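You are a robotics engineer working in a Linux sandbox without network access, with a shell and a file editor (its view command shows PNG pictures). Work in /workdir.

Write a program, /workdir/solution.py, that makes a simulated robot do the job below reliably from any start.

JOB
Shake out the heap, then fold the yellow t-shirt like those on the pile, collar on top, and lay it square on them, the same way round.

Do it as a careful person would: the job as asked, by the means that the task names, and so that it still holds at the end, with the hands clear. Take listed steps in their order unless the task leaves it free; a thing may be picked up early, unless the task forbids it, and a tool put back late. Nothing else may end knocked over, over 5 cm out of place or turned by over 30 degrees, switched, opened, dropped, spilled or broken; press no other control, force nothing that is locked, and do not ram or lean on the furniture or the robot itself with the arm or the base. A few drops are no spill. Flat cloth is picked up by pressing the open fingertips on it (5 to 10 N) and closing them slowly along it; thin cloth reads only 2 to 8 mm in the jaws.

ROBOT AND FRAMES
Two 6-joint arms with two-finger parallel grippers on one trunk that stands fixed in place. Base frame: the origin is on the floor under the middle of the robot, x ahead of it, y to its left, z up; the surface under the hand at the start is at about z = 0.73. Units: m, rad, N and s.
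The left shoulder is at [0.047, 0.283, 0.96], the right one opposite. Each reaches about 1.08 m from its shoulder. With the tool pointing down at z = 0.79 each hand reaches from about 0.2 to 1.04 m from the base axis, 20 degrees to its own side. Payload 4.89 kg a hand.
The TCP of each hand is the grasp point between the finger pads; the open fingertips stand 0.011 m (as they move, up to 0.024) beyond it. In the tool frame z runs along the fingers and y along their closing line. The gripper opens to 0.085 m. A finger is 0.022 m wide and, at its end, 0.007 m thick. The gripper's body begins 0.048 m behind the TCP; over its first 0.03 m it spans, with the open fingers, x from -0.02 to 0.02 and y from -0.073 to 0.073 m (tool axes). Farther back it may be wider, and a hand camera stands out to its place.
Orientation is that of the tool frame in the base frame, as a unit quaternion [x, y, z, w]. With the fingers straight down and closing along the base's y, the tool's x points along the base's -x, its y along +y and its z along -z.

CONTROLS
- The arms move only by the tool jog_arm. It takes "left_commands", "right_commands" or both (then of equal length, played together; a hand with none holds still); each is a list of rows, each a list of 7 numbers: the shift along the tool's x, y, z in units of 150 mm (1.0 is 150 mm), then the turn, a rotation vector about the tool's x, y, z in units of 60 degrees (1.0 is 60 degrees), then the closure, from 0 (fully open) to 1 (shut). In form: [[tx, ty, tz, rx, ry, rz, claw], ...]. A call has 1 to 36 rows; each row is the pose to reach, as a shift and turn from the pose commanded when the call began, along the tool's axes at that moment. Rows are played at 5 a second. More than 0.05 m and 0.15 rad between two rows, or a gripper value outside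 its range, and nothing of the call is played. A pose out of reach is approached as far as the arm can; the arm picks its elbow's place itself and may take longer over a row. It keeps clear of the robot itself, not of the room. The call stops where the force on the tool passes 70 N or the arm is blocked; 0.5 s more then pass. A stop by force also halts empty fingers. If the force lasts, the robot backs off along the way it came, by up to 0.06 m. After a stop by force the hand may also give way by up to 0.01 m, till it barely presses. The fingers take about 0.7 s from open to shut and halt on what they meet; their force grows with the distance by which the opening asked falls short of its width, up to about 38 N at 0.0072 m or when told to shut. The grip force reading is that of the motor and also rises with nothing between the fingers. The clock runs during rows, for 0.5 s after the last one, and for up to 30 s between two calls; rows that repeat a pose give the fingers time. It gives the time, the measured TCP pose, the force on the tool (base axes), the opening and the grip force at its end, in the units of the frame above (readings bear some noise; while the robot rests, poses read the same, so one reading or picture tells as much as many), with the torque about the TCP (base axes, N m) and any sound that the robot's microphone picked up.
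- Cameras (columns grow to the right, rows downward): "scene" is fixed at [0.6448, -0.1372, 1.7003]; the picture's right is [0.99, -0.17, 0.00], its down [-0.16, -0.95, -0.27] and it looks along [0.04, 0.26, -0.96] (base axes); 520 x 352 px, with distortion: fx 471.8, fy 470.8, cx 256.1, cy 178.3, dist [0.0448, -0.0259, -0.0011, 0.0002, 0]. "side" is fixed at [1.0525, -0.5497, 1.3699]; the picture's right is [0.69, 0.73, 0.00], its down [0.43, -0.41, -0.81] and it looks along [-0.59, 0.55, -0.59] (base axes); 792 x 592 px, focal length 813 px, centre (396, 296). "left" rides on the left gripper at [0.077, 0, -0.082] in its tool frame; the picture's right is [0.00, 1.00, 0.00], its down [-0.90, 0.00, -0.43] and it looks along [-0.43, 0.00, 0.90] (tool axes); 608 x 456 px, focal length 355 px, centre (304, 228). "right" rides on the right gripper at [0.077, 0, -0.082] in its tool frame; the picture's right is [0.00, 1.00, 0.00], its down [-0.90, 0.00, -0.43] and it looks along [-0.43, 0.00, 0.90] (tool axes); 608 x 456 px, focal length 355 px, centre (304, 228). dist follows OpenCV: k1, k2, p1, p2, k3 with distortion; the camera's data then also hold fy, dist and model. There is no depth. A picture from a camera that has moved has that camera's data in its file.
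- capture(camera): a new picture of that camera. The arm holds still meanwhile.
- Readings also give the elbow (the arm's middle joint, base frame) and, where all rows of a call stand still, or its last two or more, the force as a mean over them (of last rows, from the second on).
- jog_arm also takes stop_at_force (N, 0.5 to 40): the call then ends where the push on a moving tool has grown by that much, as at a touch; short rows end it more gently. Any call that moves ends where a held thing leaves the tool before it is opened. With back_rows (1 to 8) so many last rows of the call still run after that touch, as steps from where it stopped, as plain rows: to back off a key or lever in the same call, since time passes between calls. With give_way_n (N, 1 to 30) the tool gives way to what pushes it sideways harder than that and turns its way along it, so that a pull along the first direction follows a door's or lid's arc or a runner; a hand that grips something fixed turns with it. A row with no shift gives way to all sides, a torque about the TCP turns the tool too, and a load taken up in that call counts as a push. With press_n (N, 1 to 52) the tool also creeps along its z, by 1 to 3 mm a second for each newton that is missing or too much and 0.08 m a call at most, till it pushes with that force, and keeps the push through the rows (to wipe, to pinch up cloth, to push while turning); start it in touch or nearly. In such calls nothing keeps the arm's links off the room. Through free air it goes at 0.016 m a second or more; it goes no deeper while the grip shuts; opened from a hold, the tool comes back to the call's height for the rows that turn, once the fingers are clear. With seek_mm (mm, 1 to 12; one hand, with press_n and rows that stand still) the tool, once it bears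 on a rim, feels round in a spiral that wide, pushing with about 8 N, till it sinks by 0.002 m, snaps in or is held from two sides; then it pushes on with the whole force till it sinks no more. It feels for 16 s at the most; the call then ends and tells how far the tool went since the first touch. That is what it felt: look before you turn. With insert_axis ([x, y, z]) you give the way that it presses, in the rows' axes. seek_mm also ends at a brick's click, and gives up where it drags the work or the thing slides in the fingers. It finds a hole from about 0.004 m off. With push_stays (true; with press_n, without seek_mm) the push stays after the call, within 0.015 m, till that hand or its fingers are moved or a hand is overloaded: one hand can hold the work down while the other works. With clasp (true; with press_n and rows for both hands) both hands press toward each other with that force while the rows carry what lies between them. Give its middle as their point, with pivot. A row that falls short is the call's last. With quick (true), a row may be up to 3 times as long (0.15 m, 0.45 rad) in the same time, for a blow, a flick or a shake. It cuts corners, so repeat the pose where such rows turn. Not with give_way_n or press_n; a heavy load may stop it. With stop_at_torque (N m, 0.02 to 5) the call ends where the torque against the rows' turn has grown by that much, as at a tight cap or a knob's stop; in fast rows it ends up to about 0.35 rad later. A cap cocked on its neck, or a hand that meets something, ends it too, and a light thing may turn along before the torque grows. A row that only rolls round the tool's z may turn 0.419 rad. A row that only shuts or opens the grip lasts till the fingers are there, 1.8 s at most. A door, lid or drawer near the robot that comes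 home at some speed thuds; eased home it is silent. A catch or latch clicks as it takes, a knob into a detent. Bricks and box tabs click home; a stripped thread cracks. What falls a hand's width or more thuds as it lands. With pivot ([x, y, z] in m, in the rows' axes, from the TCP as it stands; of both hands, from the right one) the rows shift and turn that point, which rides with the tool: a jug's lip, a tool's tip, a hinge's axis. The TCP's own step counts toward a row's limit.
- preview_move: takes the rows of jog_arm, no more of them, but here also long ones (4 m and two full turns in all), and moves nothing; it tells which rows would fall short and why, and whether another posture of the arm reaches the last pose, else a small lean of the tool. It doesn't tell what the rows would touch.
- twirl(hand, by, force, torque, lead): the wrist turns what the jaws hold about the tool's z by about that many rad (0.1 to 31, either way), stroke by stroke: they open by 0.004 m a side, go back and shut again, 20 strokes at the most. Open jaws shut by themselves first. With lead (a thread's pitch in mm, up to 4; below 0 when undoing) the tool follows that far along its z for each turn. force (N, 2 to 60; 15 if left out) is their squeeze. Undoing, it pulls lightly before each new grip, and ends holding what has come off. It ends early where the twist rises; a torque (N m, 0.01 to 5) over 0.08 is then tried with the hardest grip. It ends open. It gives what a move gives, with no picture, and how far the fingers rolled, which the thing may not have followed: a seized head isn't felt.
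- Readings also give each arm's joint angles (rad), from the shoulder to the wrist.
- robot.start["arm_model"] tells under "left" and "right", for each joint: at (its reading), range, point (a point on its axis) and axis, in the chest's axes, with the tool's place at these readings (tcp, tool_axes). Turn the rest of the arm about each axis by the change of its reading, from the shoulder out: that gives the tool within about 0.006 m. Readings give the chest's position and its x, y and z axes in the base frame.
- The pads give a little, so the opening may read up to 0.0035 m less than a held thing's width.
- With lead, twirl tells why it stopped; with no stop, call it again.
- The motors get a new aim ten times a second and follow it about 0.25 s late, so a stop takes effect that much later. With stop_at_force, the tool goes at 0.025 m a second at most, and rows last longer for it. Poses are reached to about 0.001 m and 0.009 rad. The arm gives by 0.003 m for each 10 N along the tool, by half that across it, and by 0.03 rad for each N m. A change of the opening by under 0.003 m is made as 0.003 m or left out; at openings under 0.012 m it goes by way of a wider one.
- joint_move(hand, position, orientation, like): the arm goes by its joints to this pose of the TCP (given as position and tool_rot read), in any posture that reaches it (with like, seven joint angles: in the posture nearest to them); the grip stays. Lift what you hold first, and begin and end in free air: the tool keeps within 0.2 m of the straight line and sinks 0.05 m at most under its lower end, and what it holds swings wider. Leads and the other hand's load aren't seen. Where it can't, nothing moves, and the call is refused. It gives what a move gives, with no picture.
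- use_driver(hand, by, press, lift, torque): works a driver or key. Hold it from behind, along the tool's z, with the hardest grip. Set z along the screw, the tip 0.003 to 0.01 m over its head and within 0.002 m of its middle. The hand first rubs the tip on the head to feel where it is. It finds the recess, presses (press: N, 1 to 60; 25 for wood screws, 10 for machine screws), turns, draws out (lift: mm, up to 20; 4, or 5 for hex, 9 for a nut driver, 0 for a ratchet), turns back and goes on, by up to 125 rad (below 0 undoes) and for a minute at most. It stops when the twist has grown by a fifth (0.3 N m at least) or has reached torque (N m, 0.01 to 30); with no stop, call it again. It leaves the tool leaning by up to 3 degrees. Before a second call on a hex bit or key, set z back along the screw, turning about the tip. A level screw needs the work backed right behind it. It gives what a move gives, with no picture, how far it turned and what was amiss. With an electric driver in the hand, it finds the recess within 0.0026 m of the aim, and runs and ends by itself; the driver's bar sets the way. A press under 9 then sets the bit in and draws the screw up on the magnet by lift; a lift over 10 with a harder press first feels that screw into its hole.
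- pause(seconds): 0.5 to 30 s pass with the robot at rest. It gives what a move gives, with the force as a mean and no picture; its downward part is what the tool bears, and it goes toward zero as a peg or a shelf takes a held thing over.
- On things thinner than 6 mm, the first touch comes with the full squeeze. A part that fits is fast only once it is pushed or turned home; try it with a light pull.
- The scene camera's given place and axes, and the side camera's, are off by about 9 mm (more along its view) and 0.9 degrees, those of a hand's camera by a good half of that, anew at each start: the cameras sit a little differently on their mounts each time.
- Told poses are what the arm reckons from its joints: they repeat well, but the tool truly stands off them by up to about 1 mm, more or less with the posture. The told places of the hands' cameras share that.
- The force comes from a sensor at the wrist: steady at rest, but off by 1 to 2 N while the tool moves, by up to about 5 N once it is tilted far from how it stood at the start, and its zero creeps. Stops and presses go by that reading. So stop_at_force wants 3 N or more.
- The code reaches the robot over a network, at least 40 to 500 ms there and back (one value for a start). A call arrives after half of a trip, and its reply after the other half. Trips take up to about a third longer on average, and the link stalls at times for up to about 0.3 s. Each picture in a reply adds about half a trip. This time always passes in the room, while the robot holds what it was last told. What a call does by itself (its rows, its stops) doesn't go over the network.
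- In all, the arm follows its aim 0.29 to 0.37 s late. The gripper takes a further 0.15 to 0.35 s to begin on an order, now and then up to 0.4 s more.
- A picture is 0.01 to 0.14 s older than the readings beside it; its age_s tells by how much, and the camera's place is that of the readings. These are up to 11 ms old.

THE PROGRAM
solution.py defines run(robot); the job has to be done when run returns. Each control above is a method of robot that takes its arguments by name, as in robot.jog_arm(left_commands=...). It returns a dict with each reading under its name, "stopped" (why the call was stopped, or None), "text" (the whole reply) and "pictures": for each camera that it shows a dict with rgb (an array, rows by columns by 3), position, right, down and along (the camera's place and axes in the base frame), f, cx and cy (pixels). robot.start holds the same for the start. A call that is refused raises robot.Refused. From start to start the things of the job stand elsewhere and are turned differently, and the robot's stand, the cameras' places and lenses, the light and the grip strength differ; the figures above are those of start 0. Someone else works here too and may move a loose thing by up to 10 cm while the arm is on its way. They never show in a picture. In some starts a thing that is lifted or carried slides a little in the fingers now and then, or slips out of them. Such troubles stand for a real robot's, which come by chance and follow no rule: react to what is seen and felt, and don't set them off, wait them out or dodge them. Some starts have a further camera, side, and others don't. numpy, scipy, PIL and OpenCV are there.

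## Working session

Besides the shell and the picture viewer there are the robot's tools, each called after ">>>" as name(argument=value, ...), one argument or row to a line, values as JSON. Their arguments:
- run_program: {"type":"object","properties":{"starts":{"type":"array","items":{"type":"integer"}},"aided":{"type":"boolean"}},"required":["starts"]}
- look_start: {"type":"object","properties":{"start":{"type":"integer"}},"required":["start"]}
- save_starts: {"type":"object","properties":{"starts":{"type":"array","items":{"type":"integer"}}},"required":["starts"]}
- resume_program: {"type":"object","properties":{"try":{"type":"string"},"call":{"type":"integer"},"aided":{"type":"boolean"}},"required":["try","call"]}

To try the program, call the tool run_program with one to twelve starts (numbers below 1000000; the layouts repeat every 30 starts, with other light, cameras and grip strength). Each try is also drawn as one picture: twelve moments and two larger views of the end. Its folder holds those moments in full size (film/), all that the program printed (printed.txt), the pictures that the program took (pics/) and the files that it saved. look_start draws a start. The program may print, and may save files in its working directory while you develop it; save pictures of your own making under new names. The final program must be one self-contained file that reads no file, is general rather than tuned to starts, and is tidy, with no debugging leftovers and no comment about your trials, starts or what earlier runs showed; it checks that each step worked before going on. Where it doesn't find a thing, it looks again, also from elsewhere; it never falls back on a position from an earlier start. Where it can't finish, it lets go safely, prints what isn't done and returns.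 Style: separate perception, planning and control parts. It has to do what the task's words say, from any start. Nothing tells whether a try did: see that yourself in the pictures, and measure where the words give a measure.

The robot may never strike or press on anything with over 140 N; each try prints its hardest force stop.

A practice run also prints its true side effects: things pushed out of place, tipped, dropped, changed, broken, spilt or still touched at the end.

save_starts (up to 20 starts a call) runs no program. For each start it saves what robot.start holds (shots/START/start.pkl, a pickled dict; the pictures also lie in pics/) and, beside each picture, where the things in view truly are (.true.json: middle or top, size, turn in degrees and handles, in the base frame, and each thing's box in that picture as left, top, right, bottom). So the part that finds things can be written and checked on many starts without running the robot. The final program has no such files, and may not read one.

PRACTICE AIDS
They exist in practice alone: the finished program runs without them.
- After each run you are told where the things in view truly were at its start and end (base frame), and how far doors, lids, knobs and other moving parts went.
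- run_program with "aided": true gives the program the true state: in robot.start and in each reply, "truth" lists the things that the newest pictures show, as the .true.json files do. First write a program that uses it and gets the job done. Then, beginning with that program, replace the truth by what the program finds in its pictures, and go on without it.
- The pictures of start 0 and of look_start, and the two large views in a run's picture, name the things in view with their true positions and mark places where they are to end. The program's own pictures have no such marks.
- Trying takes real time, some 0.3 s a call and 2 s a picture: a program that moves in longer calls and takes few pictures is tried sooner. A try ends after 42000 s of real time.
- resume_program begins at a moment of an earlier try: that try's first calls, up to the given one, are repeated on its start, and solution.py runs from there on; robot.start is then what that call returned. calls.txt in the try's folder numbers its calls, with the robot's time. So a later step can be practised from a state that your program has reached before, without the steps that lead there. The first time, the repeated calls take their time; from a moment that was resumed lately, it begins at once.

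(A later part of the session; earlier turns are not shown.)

View /workdir/tmp/a.png

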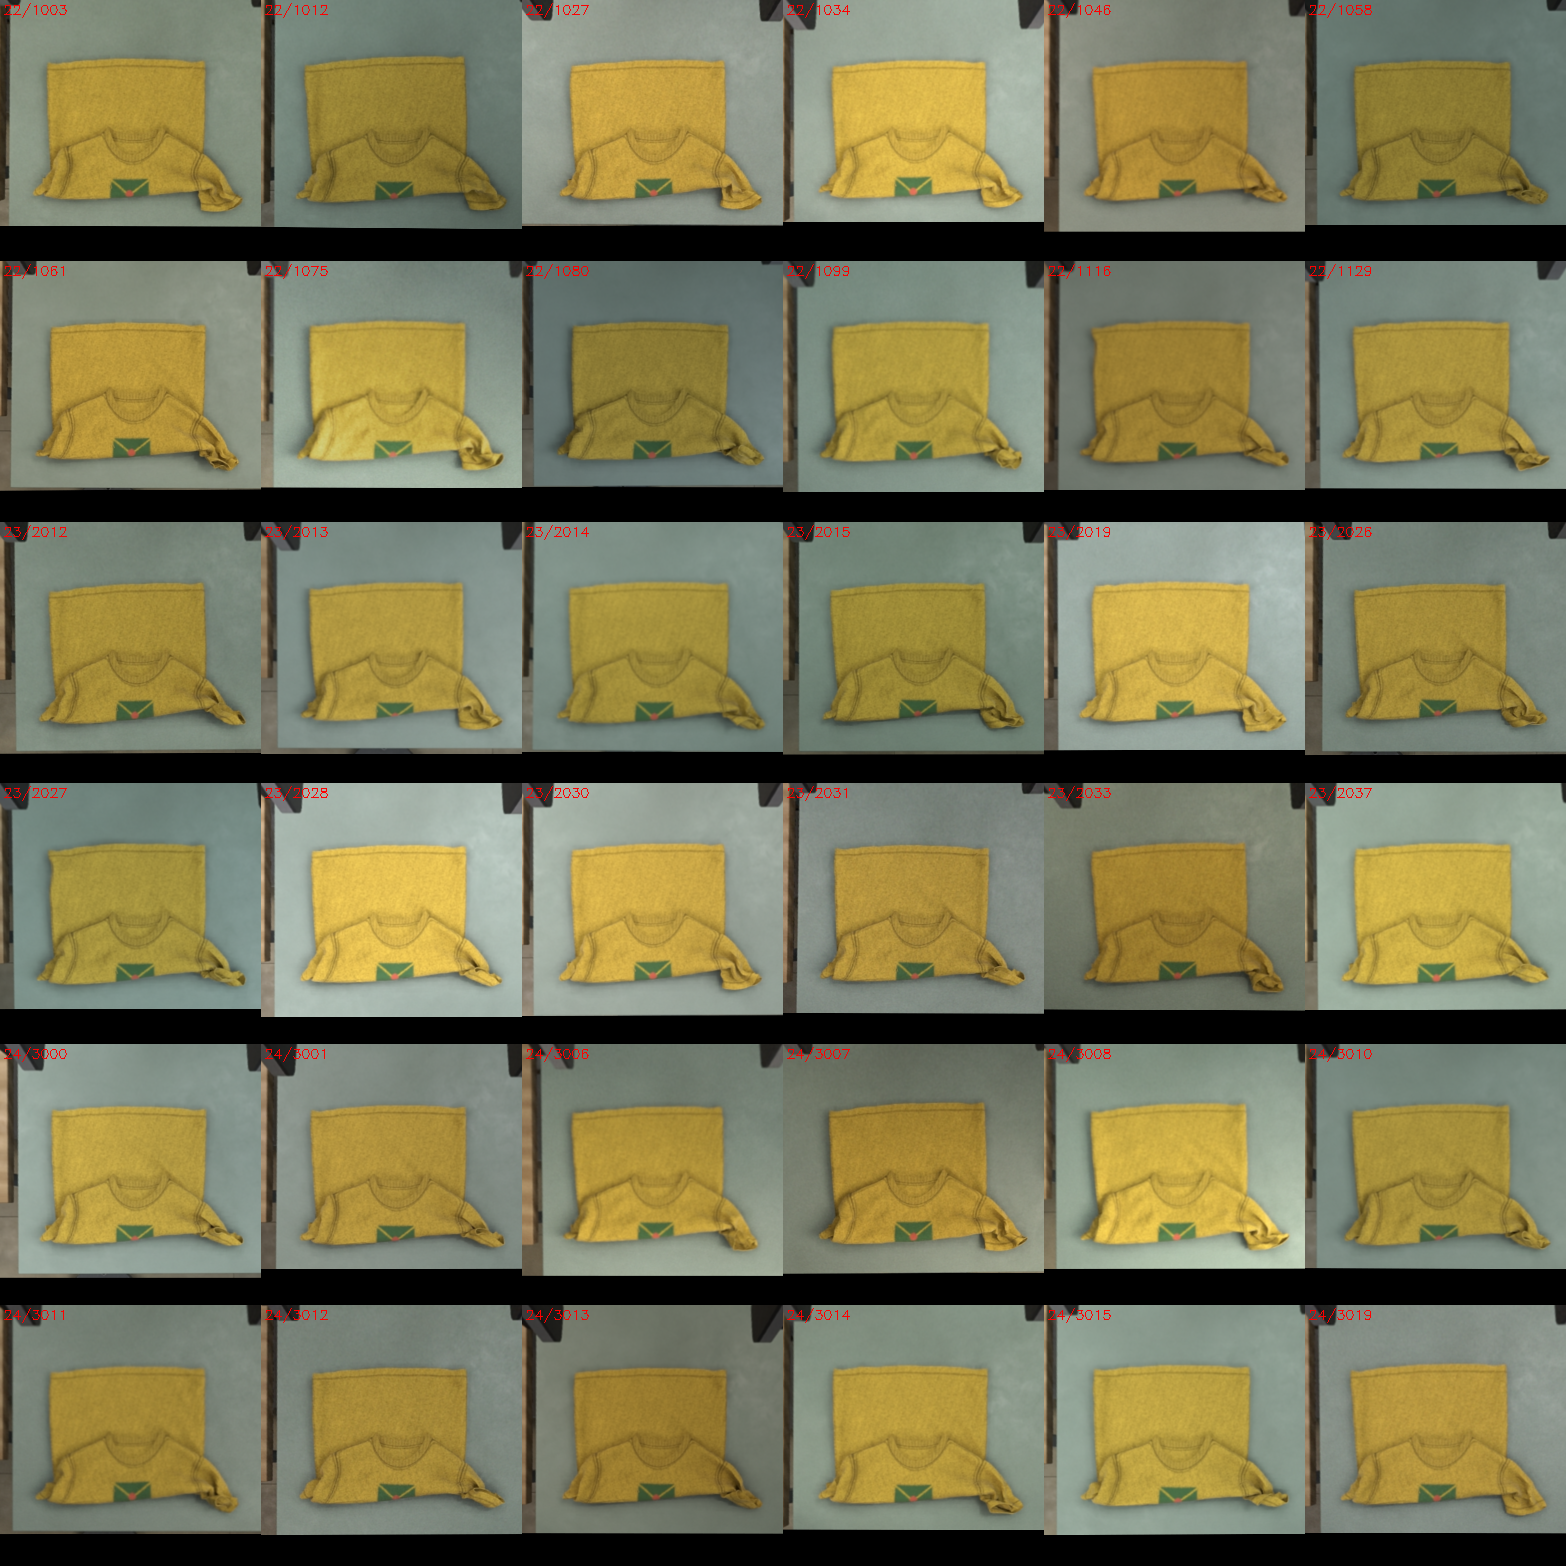

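View /workdir/tmp/b.png

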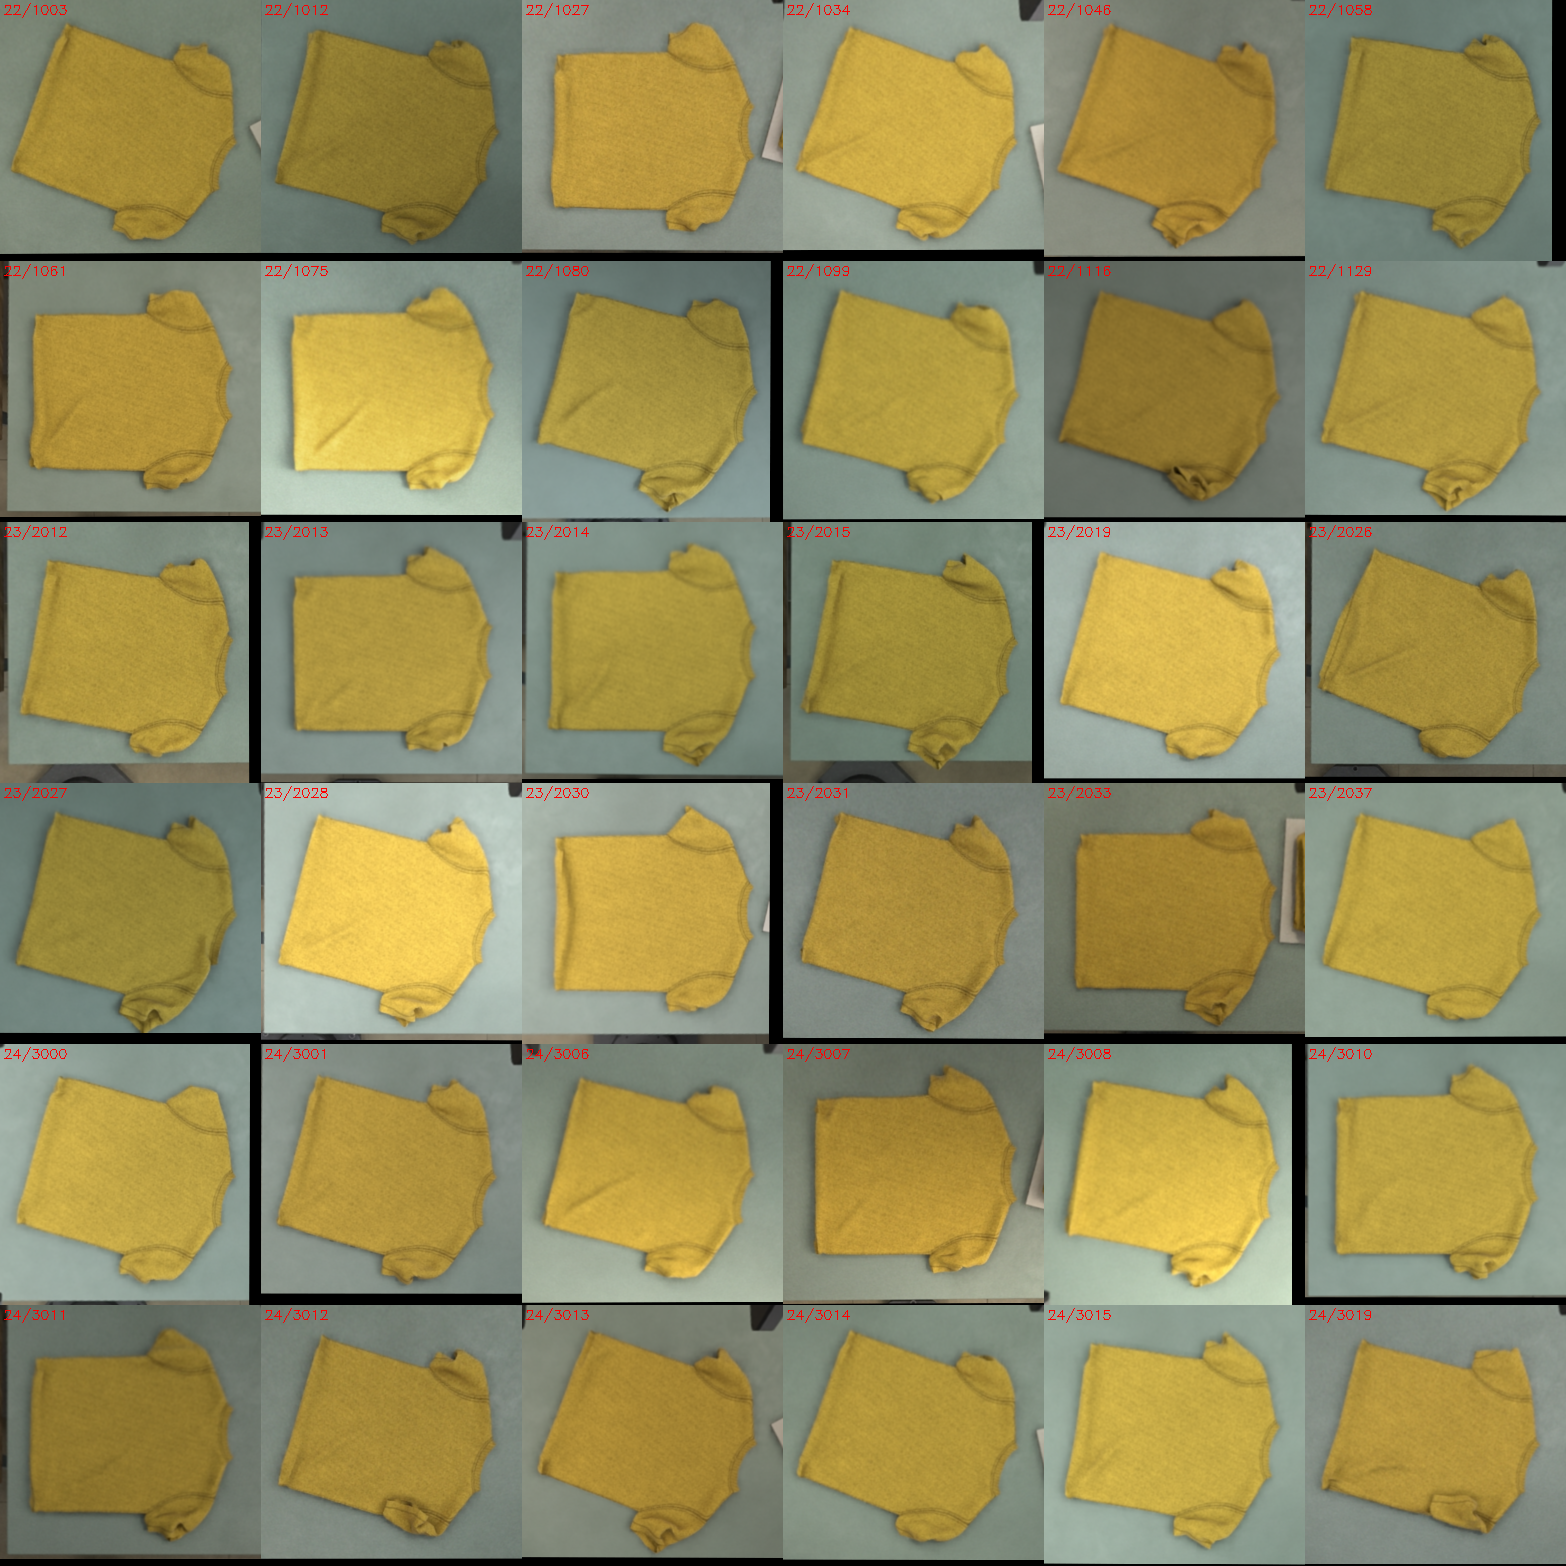

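```bash
cd /workdir; for r in runs/021_start*; do echo $r $(grep -h "PIC" $r/log.txt | grep -o 'PIC [0-9]* [A-Z0-9a-z]* {"lies_open": [0-9.]*' | awk '{print $3":"$5}' | tr '\n' ' '); done; head -c 1500 runs/021_start*/pics.jsonl | tail -c 1500; echo; cat runs/021_start$(ls runs | grep 021_ | head -1 | sed 's/.*start//')/log.txt | cut -c1-220 | head -120
```

```text
runs/021_start30 survey:0.2 survey:0.2 survey:0.2 survey:0.2 survey:0.2 survey:0.2 heap:0.2 heap:0.2 S1:0.2 S1:0.62 S2:0.62 S2:0.91 F1:0.91 F1:0.72 F2:0.72 F2:0.49 X:0.49 X:0.28 P:0.28 K:0.28 T:0.28 T:0.26 T:0.23 T:0.22 T:0.26 L:0.29 E:0.29 E:0.29
runs/021_start31 survey:0.2 survey:0.2 survey:0.2 survey:0.2 survey:0.2 survey:0.2 heap:0.2 heap:0.2 S1:0.2 S1:0.62 S2:0.62 S2:0.91 F1:0.91 F1:0.7 F2:0.7 F2:0.47 X:0.47 X:0.28 P:0.28 K:0.28 T:0.28 T:0.26 T:0.24 T:0.22 T:0.25 L:0.28 E:0.28 E:0.28
runs/021_start36 survey:0.21 survey:0.21 survey:0.21 survey:0.21 survey:0.21 survey:0.21 heap:0.21 heap:0.21 S1:0.21 S1:0.63 S2:0.63 S2:0.93 F1:0.93 F1:0.72 F2:0.72 F2:0.51 X:0.51 X:0.28 P:0.28 K:0.28 T:0.28 T:0.26 T:0.24 T:0.22 T:0.25 L:0.29 E:0.29 E:0.29
runs/021_start41 survey:0.2 survey:0.2 survey:0.2 survey:0.2 survey:0.2 survey:0.2 heap:0.2 heap:0.2 S1:0.2 S1:0.64 S2:0.64 S2:0.91 F1:0.91 F1:0.69 F2:0.69 F2:0.47 X:0.47 X:0.27 P:0.27 K:0.27 T:0.27 T:0.25 T:0.22 T:0.21 T:0.24 L:0.27 E:0.27 E:0.27
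runs/021_start43 survey:0.2 survey:0.2 survey:0.2 survey:0.2 survey:0.2 survey:0.2 heap:0.2 heap:0.2 S1:0.2 S1:0.63 S2:0.63 S2:0.91 F1:0.91 F1:0.7 F2:0.7 F2:0.5 X:0.5 X:0.27 P:0.27 K:0.27 T:0.27 T:0.25 T:0.23 T:0.22 T:0.25 L:0.28 E:0.28 E:0.28
runs/021_start44 survey:0.2 survey:0.2 survey:0.2 survey:0.2 survey:0.2 survey:0.2 heap:0.2 heap:0.2 S1:0.2 S1:0.63 S2:0.63 S2:0.9 F1:0.9 F1:0.69 F2:0.69 F2:0.49 X:0.49 X:0.26 P:0.26 K:0.26 T:0.26 T:0.25 T:0.22 T:0.21 T:0.24 L:0.27 E:0.27 E:0.27
runs/021_start45 survey:0.2 survey:0.2 survey:0.2 survey:0.2 survey:0.2 survey:0.2 heap:0.2 heap:0.2 S1:0.2 S1:0.62 S2:0.62 S2:0.92 F1:0.92 F1:0.7 F2:0.7 F2:0.47 X:0.47 X:0.27 P:0.27 K:0.27 T:0.27 T:0.25 T:0.22 T:0.22 T:0.25 L:0.28 E:0.28 E:0.28
runs/021_start49 survey:0.2 survey:0.2 survey:0.2 survey:0.2 survey:0.2 survey:0.2 heap:0.2 heap:0.2 S1:0.2 S1:0.64 S2:0.64 S2:0.9 F1:0.9 F1:0.68 F2:0.68 F2:0.48 X:0.48 X:0.27 P:0.27 K:0.27 T:0.27 T:0.26 T:0.23 T:0.22 T:0.25 L:0.28 E:0.28 E:0.28
runs/021_start52 survey:0.21 survey:0.21 survey:0.21 survey:0.21 survey:0.21 survey:0.21 heap:0.21 heap:0.21 S1:0.21 S1:0.63 S2:0.63 S2:0.91 F1:0.91 F1:0.71 F2:0.71 F2:0.51 X:0.51 X:0.29 P:0.29 K:0.29 T:0.29 T:0.27 T:0.25 T:0.24 T:0.26 L:0.29 E:0.29 E:0.29
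runs/021_start54 survey:0.2 survey:0.2 survey:0.2 survey:0.2 survey:0.2 survey:0.2 heap:0.2 heap:0.2 S1:0.2 S1:0.61 S2:0.61 S2:0.93 F1:0.93 F1:0.73 F2:0.73 F2:0.52 X:0.52 X:0.32 P:0.32 K:0.32 T:0.32 T:0.29 T:0.26 T:0.25 T:0.27 L:0.31 E:0.31 E:0.31
runs/021_start55 survey:0.21 survey:0.21 survey:0.21 survey:0.21 survey:0.21 survey:0.21 heap:0.21 heap:0.21 S1:0.21 S1:0.62 S2:0.62 S2:0.89 F1:0.89 F1:0.69 F2:0.69 F2:0.49 X:0.49 X:0.28 P:0.28 K:0.28 T:0.28 T:0.27 T:0.24 T:0.23 T:0.26 L:0.31 L:0.3 E:0.3 E:0.3
runs/021_start58 survey:0.2 survey:0.2 survey:0.2 survey:0.2 survey:0.2 survey:0.2 heap:0.2 heap:0.2 S1:0.2 S1:0.6 S2:0.6 S2:0.92 S2:0.92 F1:0.92 F1:0.7 F2:0.7 F2:0.5 X:0.5 X:0.29 P:0.29 K:0.29 T:0.29 T:0.27 T:0.24 T:0.24 T:0.26 L:0.28 E:0.28 E:0.28
{"call": 2, "cam": "right", "tag": "survey", "truth": [{"name": "yellow t-shirt", "centre": [0.708, 0.085, 0.762], "corners": [[0.626, 0.162, 0.733], [0.721, -0.041, 0.738], [0.791, 0.015, 0.732], [0.668, 0.2, 0.734]], "top_z": 0.841, "own_corners": [[0.631, 0.103, 0.731], [0.703, 0.091, 0.731], [0.728, -0.023, 0.731], [0.677, 0.174, 0.731]], "lies_open": 0.2, "neck": [0.783, 0.04, 0.735]}, {"name": "red tape gun", "centre": [0.656, 0.524, 0.759], "size": [0.307, 0.125, 0.058], "yaw": 10.0, "tilt": 0, "foot_top_z": [0.73, 0.788], "handles": [[0.567, 0.491, 0.759]]}], "tcp": [0.4807, -0.5996, 1.2408], "rot": [-0.002, 1.0, 0.001, -0.026], "opening": 0.0853}
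{"call": 4, "cam": "right", "tag": "survey", "truth": [{"name": "yellow t-shirt", "centre": [0.708, 0.085, 0.762], "corners": [[0.626, 0.162, 0.733], [0.721, -0.041, 0.738], [0.791, 0.015, 0.732], [0.668, 0.2, 0.734]], "top_z": 0.841, "own_corners": [[0.631, 0.103, 0.731], [0.703, 0.091, 0.731], [0.728, -0.023, 0.731], [0.677, 0.174, 0.731]], "lies_open": 0.2, "neck": [0.783, 0.04, 0.735]}, {"name": "folded yellow t-shirt", "centre": [0.481, -0.623, 0.769], "size": [0.189, 0.229, 0.021], "yaw": -84.0, "tilt": 0, "foot_top_z": [0.759, 0.779]}, {"name": "red tape gun", "centre": [0.656, 0.524, 0.759], "size": [0.307, 0.125, 0.058], "yaw": 10.0, "tilt": 0, "foot_top_z": [0.73, 0.788], "handles": [[0.567, 0.491, 0.759]]}, {"name": "folded yellow t-shirt", "centre": [0.485, -0.616, 0.748], "size": [0.189, 0.229, 0.021], "yaw": -8
variant {}
#1 t=3.3 survey 12 rows 6s l[0.499, 0.6, 0.28, -0.6, 0.101, -0.002] f[0.0, 0.0, 1.0] o0.0496 r[0.48, -0.6, 0.5, 0.004, -0.046, 0.002] f[0.0, 0.0, -0.0] o0.0853
#2 PIC 1 survey {"lies_open": 0.2, "top_z": 0.841}
#3 t=7.2 survey 12 rows 9s l[0.499, 0.6, 0.28, -0.6, 0.099, -0.001] f[1.0, -0.0, 1.0] o0.0496 r[0.687, -0.769, 0.349, -1.3, -0.05, -0.0] f[-0.0, 0.0, 0.0] o0.0853
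#4 PIC 2 survey {"lies_open": 0.2, "top_z": 0.841}
#5 t=10.8 survey 10 rows 11s l[0.499, 0.6, 0.28, -0.6, 0.099, -0.001] f[0.0, 0.0, 1.0] o0.0496 r[0.61, -0.827, 0.188, -0.298, 0.503, -0.0] f[-1.0, 1.0, 0.0] o0.0853
#6 PIC 3 survey {"lies_open": 0.2, "top_z": 0.841}
#7 t=14.6 survey 10 rows 11s l[0.5, 0.6, 0.28, -0.6, 0.099, -0.001] f[0.0, 1.0, 0.0] o0.0496 r[0.736, -0.66, 0.165, 0.299, -0.399, -0.001] f[2.0, -0.0, 0.0] o0.0853
#8 PIC 4 survey {"lies_open": 0.2, "top_z": 0.841}
#9 t=18.5 survey 12 rows 8s l[0.5, 0.6, 0.28, -0.6, 0.099, -0.001] f[0.0, -0.0, 0.0] o0.0496 r[0.793, -0.72, 0.36, 1.572, -0.052, -0.001] f[0.0, 0.0, -0.0] o0.0853
#10 PIC 5 survey {"lies_open": 0.2, "top_z": 0.841}
pile [0.6817, -0.7606] 0.2246 0.2141 0.1794 0.0423 [0.0031, -0.0031, 0.0052, -0.0024, -0.0029, 0.005]
#11 t=23.8 survey 18 rows 11s l[0.5, 0.6, 0.28, -0.6, 0.1, 0.002] f[0.0, -0.0, 1.0] o0.0496 r[0.5, -0.08, 0.5, -0.002, -0.046, -0.004] f[0.0, -0.0, 0.0] o0.0853
#12 PIC 6 survey {"lies_open": 0.2, "top_z": 0.841}
table 0.4 0.085 [0.48, -0.185] [0.72, -0.015] 1.309 0.08
#13 t=27.5 heap 10 rows 8s l[0.5, 0.4, 0.28, -0.6, 0.1, 0.002] f[1.0, 1.0, 1.0] o0.0496 r[0.829, -0.17, 0.312, 0.399, -0.055, 0.001] f[-0.0, 0.0, 0.0] o0.0853
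#14 PIC 7 heap {"lies_open": 0.2, "top_z": 0.841}
#15 t=29.8 heap 4 rows 6s l[0.5, 0.4, 0.28, -0.6, 0.1, 0.002] f[1.0, 0.0, 1.0] o0.0496 r[0.782, -0.059, 0.317, 0.399, -0.053, 0.0] f[0.0, 0.0, 0.0] o0.0853
#16 PIC 8 heap {"lies_open": 0.2, "top_z": 0.841}
#17 t=35.0 S1 12 rows 15s l[0.764, -0.003, 0.169, -1.355, 0.296, -0.004] f[0.0, 0.0, 1.0] o0.0437 r[0.807, -0.201, 0.17, 1.385, 0.301, 0.004] f[-0.0, 1.0, -0.0] o0.0424
#18 PIC 9 S1 {"lies_open": 0.2, "top_z": 0.841}
shift 0.0045
#19 t=43.3 S1 8 rows 299s l[0.764, -0.003, 0.002, -1.356, 0.304, 0.0] f[-0.0, 0.0, 6.0] o0.0048 r[0.807, -0.201, 0.003, 1.385, 0.301, 0.004] f[-2.0, 1.0, 6.0] o0.0044
#20 t=47.1 S1 14 rows 190s l[0.78, 0.004, 0.37, -1.565, 0.596, -0.0] f[0.0, -1.0, 1.0] o0.0044 r[0.78, -0.373, 0.37, 1.569, 0.599, -0.001] f[-1.0, 1.0, -2.0] o0.0044
#21 t=50.3 S1 6 rows 109s l[0.78, 0.003, 0.369, -1.573, 0.6, -0.002] f[-0.0, 0.0, 1.0] o0.0044 r[0.78, -0.373, 0.37, 1.569, 0.6, 0.0] f[-1.0, 1.0, -2.0] o0.0044
#22 t=55.8 S1 19 rows 153s l[0.48, 0.02, 0.097, -1.571, 0.601, 0.004] f[0.0, -1.0, 1.0] o0.0544 r[0.48, -0.39, 0.098, 1.567, 0.602, -0.003] f[-0.0, 0.0, -2.0] o0.0544
#23 t=59.6 S1 14 rows 10s l[0.5, 0.315, 0.279, -0.6, 0.103, -0.002] f[0.0, 0.0, 0.0] o0.0512 r[0.617, -0.185, 0.444, 0.0, -0.15, -0.002] f[1.0, -0.0, 0.0] o0.0853
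#24 PIC 10 S1 {"lies_open": 0.62, "top_z": 0.775}
#25 t=65.2 S2 14 rows 12s l[0.716, -0.016, 0.075, -1.562, 0.3, 0.003] f[0.0, 0.0, 1.0] o0.0412 r[0.718, -0.314, 0.075, -1.565, -0.298, 0.001] f[-0.0, 0.0, -0.0] o0.0403
#26 PIC 11 S2 {"lies_open": 0.62, "top_z": 0.775}
shift 0.002
#27 t=69.8 S2 6 rows 93s l[0.716, -0.015, 0.002, -1.563, 0.301, 0.002] f[-1.0, 0.0, 5.0] o0.0032 r[0.719, -0.314, 0.003, -1.566, -0.301, 0.004] f[0.0, 1.0, 6.0] o0.0036
#28 t=79.0 S2 36 rows 226s l[0.52, -0.188, 0.185, -0.263, 0.299, -0.348] f[-0.0, 0.0, 2.0] o0.0027 r[0.807, -0.266, 0.186, -0.261, -0.299, 0.128] f[0.0, -0.0, 0.0] o0.0032
#29 t=83.0 S2 12 rows 94s l[0.561, 0.001, 0.094, -0.26, 0.302, 0.001] f[-0.0, 1.0, 0.0] o0.0540 r[0.866, -0.08, 0.095, -0.261, -0.0, 0.0] f[0.0, 0.0, -0.0] o0.0544
#30 t=87.5 S2 16 rows 13s l[0.5, 0.3, 0.279, -0.6, 0.101, -0.002] f[1.0, 0.0, 1.0] o0.0508 r[0.668, -0.223, 0.549, 1.568, -0.149, -0.002] f[0.0, 0.0, 0.0] o0.0832
#31 PIC 12 S2 {"lies_open": 0.91, "top_z": 0.761}
shirt [0.6689, -0.2207] -1.8350 0.4007 0.3190 0.0000 0.1356 2 [0.16, 0.161, 0.162, 0.216, 0.18]
#32 t=93.0 F1 14 rows 17s l[0.57, -0.001, 0.074, -1.833, -0.153, 0.004] f[1.0, 0.0, 1.0] o0.0288 r[0.443, -0.259, 0.075, 1.306, -0.15, 0.001] f[1.0, 0.0, 1.0] o0.0300
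#33 PIC 13 F1 {"lies_open": 0.91, "top_z": 0.761}
shift 0.0045
#34 t=100.8 F1 6 rows 208s l[0.572, -0.002, 0.003, -1.833, -0.147, 0.009] f[2.0, -0.0, 8.0] o0.0027 r[0.445, -0.259, 0.002, 1.304, -0.147, -0.008] f[1.0, 0.0, 6.0] o0.0032
#35 t=106.3 F1 20 rows 194s l[0.615, -0.019, 0.09, -1.836, -0.003, -0.7] f[2.0, -0.0, 1.0] o0.0437 r[0.604, -0.297, 0.095, 1.306, -0.154, 0.696] f[2.0, -1.0, -1.0] o0.0433
#36 t=109.7 F1 12 rows 9s l[0.5, 0.3, 0.279, -0.598, 0.105, -0.001] f[0.0, 1.0, 1.0] o0.0496 r[0.633, -0.211, 0.444, -0.002, -0.146, -0.002] f[1.0, 0.0, 0.0] o0.0853
#37 PIC 14 F1 {"lies_open": 0.72, "top_z": 0.76}
shirt [0.6013, -0.1896] -1.7632 0.4007 0.3190 0.0000 0.1068 0 [0.078, 0.087, 0.095, 0.101, 0.105]
shirt [0.6013, -0.1896] -1.7632 0.4007 0.3190 0.0000 0.1068 2 [0.156, 0.16, 0.161, 0.228, 0.18]
#38 t=114.0 F2 12 rows 14s l[0.779, -0.036, 0.073, -1.765, -0.149, -0.002] f[1.0, 1.0, 1.0] o0.0296 r[0.798, -0.334, 0.076, 1.378, -0.147, 0.001] f[0.0, 0.0, 1.0] o0.0304
#39 PIC 15 F2 {"lies_open": 0.72, "top_z": 0.76}
shift 0.0028
#40 t=121.8 F2 6 rows 246s l[0.78, -0.037, 0.003, -1.763, -0.148, -0.0] f[0.0, -2.0, 8.0] o0.0036 r[0.797, -0.334, 0.003, 1.378, -0.147, 0.001] f[-1.0, -0.0, 6.0] o0.0036
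#41 t=126.6 F2 16 rows 192s l[0.662, -0.019, 0.09, -1.76, -0.148, 0.702] f[-1.0, 1.0, 0.0] o0.0437 r[0.54, -0.277, 0.095, 1.38, -0.148, -0.703] f[-2.0, 1.0, -0.0] o0.0437
#42 t=130.4 F2 14 rows 18s l[0.5, 0.31, 0.279, -0.598, 0.102, 0.002] f[-0.0, 1.0, 1.0] o0.0496 r[0.608, -0.19, 0.366, -0.004, -0.152, -0.002] f[0.0, 0.0, 0.0] o0.0848
#43 PIC 16 F2 {"lies_open": 0.49, "top_z": 0.77}
shirt [0.6078, -0.1842] -1.7679 0.4007 0.3190 0.0000 0.0723 0 [0.081, 0.082, 0.084, 0.083, 0.084]
strip [0.6037, -0.181] -1.8012 0.4183 0.1785 0.0000 0.8792
#44 t=136.0 X 18 rows 18s l[0.489, -0.329, 0.045, -0.231, 0.295, 0.002] f[-0.0, 0.0, 2.0] o0.0363 r[0.635, -0.377, 0.045, -0.228, -0.302, 0.004] f[1.0, 0.0, 0.0] o0.0353
#45 PIC 17 X {"lies_open": 0.49, "top_z": 0.77}
shift 0.004
#46 t=143.8 X 5 rows 274s r[0.636, -0.376, 0.004, -0.23, -0.296, 0.008] f[0.0, 3.0, 10.0] o0.0061 l[0.49, -0.33, 0.004, -0.229, 0.301, -0.002] f[0.0, 3.0, 8.0] o0.0063
#47 t=150.4 X 25 rows 266s r[0.754, 0.061, 0.088, -0.234, 0.0, -0.21] f[0.0, 0.0, 0.0] o0.0596 l[0.57, 0.092, 0.088, -0.229, 0.601, -0.208] f[-0.0, 0.0, 1.0] o0.0605
#48 t=154.1 X 10 rows 10s l[0.5, 0.446, 0.279, -0.602, 0.102, 0.002] f[1.0, 0.0, 1.0] o0.0491 r[0.645, -0.054, 0.327, -0.002, -0.148, -0.0] f[1.0, 1.0, -0.0] o0.0853
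#49 PIC 18 X {"lies_open": 0.28, "top_z": 0.77}
#50 t=159.3 P 18 rows 14s l[0.5, 0.3, 0.279, -0.602, 0.102, 0.002] f[0.0, 0.0, 0.0] o0.0491 r[0.692, -0.761, 0.327, -0.002, -0.15, 0.002] f[0.0, 0.0, 0.0] o0.0853
#51 PIC 19 P {"lies_open": 0.28, "top_z": 0.77}
#52 t=164.6 K 18 rows 15s l[0.5, 0.451, 0.279, -0.602, 0.102, 0.002] f[-0.0, 0.0, 0.0] o0.0491 r[0.65, -0.049, 0.326, -0.002, -0.148, -0.002] f[1.0, -0.0, 0.0] o0.0853
#53 PIC 20 K {"lies_open": 0.28, "top_z": 0.77}
packet [0.6377, -0.049] 1.3407 0.2230 0.1805 0.0000 [-0.0081, -0.0084] 0.909
tow -1 [0.98, 0.59, 0.39, 0.1, -0.2, -0.47, -0.67, -0.78, -0.8, -0.77, -0.53, -0.2, 0.04] 0.0056 0.0037
#54 t=167.9 T 8 rows 10s l[0.5, 0.45, 0.279, -0.602, 0.102, 0.002] f[-0.0, 0.0, 0.0] o0.0491 r[0.693, -0.167, 0.078, 0.431, 0.146, 0.003] f[-0.0, 0.0, 0.0] o0.0521
#55 PIC 21 T {"lies_open": 0.28, "top_z": 0.77}
shift 0.0082
#56 t=171.7 T 6 rows 98s r[0.693, -0.166, 0.01, 0.425, 0.154, 0.004] f[-3.0, 4.0, 14.0] o0.0057
#57 t=178.7 T 30 rows 277s r[0.82, -0.685, 0.069, -0.4, 0.448, 0.235] f[-1.0, 1.0, -0.0] o0.0048
rows [[0.711, -0.172, 0.03, 0.501, 0.15, 0.08], [0.734, -0.186, 0.03, 0.572, 0.15, 0.152], [0.757, -0.2, 0.03, 0.644, 0.15, 0.209], [0.781, -0.214, 0.03, 0.692, 0.15, 0.16], [0.792, -0.221, 0.03, 0.716, 0.225, 0.136], [0
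#58 PIC 22 T {"lies_open": 0.26, "top_z": 0.819}
bearing -0.3046
tow -1.0 [0.28, -0.64, -0.48, -0.26, -0.05, 0.12, 0.21, 0.25, 0.24, 0.21] 0.0068 -0.016
#59 t=182.3 T 10 rows 137s r[0.719, -0.723, 0.12, -0.918, 0.154, 0.253] f[-1.0, 1.0, -1.0] o0.0048
rows [[0.817, -0.685, 0.07, -0.484, 0.375, 0.24], [0.813, -0.686, 0.071, -0.573, 0.3, 0.244], [0.809, -0.687, 0.073, -0.661, 0.225, 0.247], [0.806, -0.688, 0.074, -0.75, 0.15, 0.25], [0.79, -0.692, 0.082, -0.799, 0.15, 0
#60 PIC 23 T {"lies_open": 0.23, "top_z": 0.871}
bearing 0.0075
tow -1.0 [0.17, 0.09, 0.16, 0.21, 0.22, 0.2] 0.007 -0.0175
#61 t=184.6 T 4 rows 69s r[0.682, -0.759, 0.123, -0.886, 0.003, 0.246] f[-0.0, 1.0, -1.0] o0.0048
rows [[0.713, -0.729, 0.121, -0.913, 0.075, 0.25], [0.707, -0.735, 0.122, -0.906, -0.0, 0.25], [0.694, -0.746, 0.122, -0.898, -0.0, 0.25], [0.682, -0.759, 0.122, -0.884, -0.0, 0.25]]
#62 PIC 24 T {"lies_open": 0.22, "top_z": 0.873}
bearing 0.0905
tow -1.0 [0.12, 0.4, 0.18, -0.02, -0.13] 0.0054 0.0148
#63 t=187.0 T 4 rows 54s r[0.654, -0.813, 0.108, -0.706, -0.0, 0.25] f[0.0, 1.0, -1.0] o0.0048
rows [[0.676, -0.773, 0.122, -0.763, -0.0, 0.25], [0.671, -0.787, 0.122, -0.732, -0.0, 0.25], [0.663, -0.8, 0.115, -0.717, -0.0, 0.25], [0.655, -0.813, 0.107, -0.703, -0.0, 0.25]]
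#64 PIC 25 T {"lies_open": 0.26, "top_z": 0.858}
bearing 0.0705
tow -1.0 [0.06, 0.07, -0.15, -0.32] 0.0085 0.0648
#65 t=190.9 T 10 rows 62s r[0.596, -0.877, 0.153, -0.678, 0.002, 0.599] f[-1.0, 1.0, -1.0] o0.0605
rows [[0.644, -0.83, 0.09, -0.625, -0.0, 0.312], [0.636, -0.838, 0.082, -0.633, -0.0, 0.384], [0.629, -0.845, 0.073, -0.642, -0.0, 0.456], [0.621, -0.851, 0.064, -0.659, -0.0, 0.528], [0.612, -0.857, 0.055, -0.677, -0.0,
#66 t=193.8 L 8 rows 6s l[0.5, 0.3, 0.28, -0.602, 0.102, 0.002] f[-0.0, 0.0, 1.0] o0.0491 r[0.688, -0.76, 0.366, -0.002, -0.15, -0.002] f[1.0, -0.0, -0.0] o0.0848
#67 PIC 26 L {"lies_open": 0.29, "top_z": 0.815}
laid [0.6778, -0.7625] 0.2913 0.2230 0.1805 0.0000 [-0.0042, -0.001] 0.0667 0.0105 0.0235
#68 t=196.6 E 6 rows 6s l[0.5, 0.3, 0.28, -0.602, 0.102, 0.002] f[0.0, 0.0, 1.0] o0.0491 r[0.528, -0.76, 0.247, -0.002, 0.45, 0.0] f[-1.0, 0.0, 0.0] o0.0848
#69 PIC 27 E {"lies_open": 0.29, "top_z": 0.815}
#70 t=201.0 E 14 rows 10s l[0.5, 0.3, 0.28, -0.602, 0.102, 0.002] f[0.0, 1.0, 0.0] o0.0491 r[0.681, -0.63, 0.202, -1.569, 0.5, -0.0] f[0.0, -0.0, 1.0] o0.0848
#71 PIC 28 E {"lies_open": 0.29, "top_z": 0.815}
```

```bash
cd /workdir; cat tools/fake.py | head -120; cat tools/sheet.py; ls runs/024_start3019 runs/024_start3019/film; cat runs/018_start*/calls.txt | head -5; ls runs/018_start*
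```

```text
"""Kinematic stand-in for the robot, to catch crashes and reach problems before a slow run."""
import sys, pickle, json, glob, copy, numpy as np, math, os
from scipy.spatial.transform import Rotation as Rot
class Refused(Exception): pass
class Fake:
    Refused=Refused
    def __init__(s,i,truth=None,picture=None):
        s.start=pickle.load(open(f'/workdir/shots/{i}/start.pkl','rb'))
        th={}
        for f in glob.glob(f'/workdir/shots/{i}/pics/*.true.json'):
            for t in json.load(open(f))['things']: th[t['name']+str(t['centre'][2])]=t
        gun=[x for x in th.values() if 'tape' in x['name']][0]['centre']; s.x0,s.y0=gun[0]-.35,gun[1]-.3
        if not any(k.startswith('folded') for k in th): th['f']=dict(name='folded',centre=[s.x0+.25,s.y0-.8,.769],yaw=-90)
        s.start['truth']=list(th.values()); s.st=copy.copy(s.start); s.truth=truth; s.picture=picture; s.n=0
    def jog_arm(s,left_commands=None,right_commands=None,quick=False,**kw):
        st=copy.copy(s.st)
        if left_commands and right_commands: assert len(left_commands)==len(right_commands)
        for side,rows in (('left',left_commands),('right',right_commands)):
            if not rows: continue
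            assert 1<=len(rows)<=36
            p0=np.array(st[side+'_position']);R0=Rot.from_quat(st[side+'_tool_rot']).as_matrix();pp,RR=p0,R0
            for r in rows:
                p=p0+R0@np.array(r[:3])*0.15;R=R0@Rot.from_rotvec(np.array(r[3:6])*math.pi/3).as_matrix()
                k=3 if quick else 1
                if np.linalg.norm(p-pp)>0.05*k+1e-6 or Rot.from_matrix(RR.T@R).magnitude()>0.15*k+1e-6 or not 0<=r[6]<=1: raise Refused('step %.3f %.3f'%(np.linalg.norm(p-pp),Rot.from_matrix(RR.T@R).magnitude()))
                pp,RR=p,R
            st[side+'_position']=pp.tolist();st[side+'_tool_rot']=Rot.from_matrix(RR).as_quat().tolist();st[side+'_opening']=max(0.004,0.085*(1-r[6]));n=len(rows)
        st['clock']+=n*0.2+0.7; st['text']=''; st['stopped']=None; s.st=st; s.n+=1
        return st
    def capture(s,camera):
        st=copy.copy(s.st); s.n+=1
        if s.truth: st['truth']=s.truth(s)
        if s.picture: st['pictures']={camera:s.picture(s,camera)}
        return st
exec(open('/workdir/tools/dl.py').read())
def mount_of(r):
    for l in open(r+'/log.txt'):
        if l.startswith('pile ') or l.startswith('mount '): return np.array(json.loads(l[l.rindex('['):]))
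    return np.zeros(6)
def cut(l,m,half,size,h=0.006):
    v=View(pic(l),m); c=ground(v,vec(304,135),h); b=blob_near([v],c,h,0.36)
    c=c if b is None else (b.rim.min(0)+b.rim.max(0))/2
    ch=Chart(c,half,2*half/size); return up(v.flat(v.rgb,ch,h))[:size,:size]
def sheet(rs,tags,size=250,out='/workdir/tmp/a.png'):
    ims=[]
    for r in rs:
        L=shots(r); m=mount_of(r)
        for t,half in tags:
            k=0
            if isinstance(t,tuple): t,k=t
            l=[x for x in L if x['tag']==t and x['cam']=='right']
            ims.append(label(cut(l[k],m,half,size,0.055 if t.startswith('T') else 0.006),r.split('start')[1]+' '+t) if len(l)>(k if k>=0 else -k-1) else np.zeros((size,size,3),np.uint8))
    return ims
runs/024_start3019:
calls.txt
film
film.png
pics
printed.txt
solution.py

runs/024_start3019/film:
00_0s.png
01_12s.png
02_36s.png
03_51s.png
04_67s.png
05_87s.png
06_109s.png
07_123s.png
08_140s.png
09_163s.png
10_196s.png
11_214s.png
1 2.4 s jog_arm
2 2.5 s preview_move
3 2.5 s preview_move
4 2.6 s preview_move
5 2.7 s preview_move
calls.txt
film
film.png
pics
printed.txt
probe.json
solution.py
```

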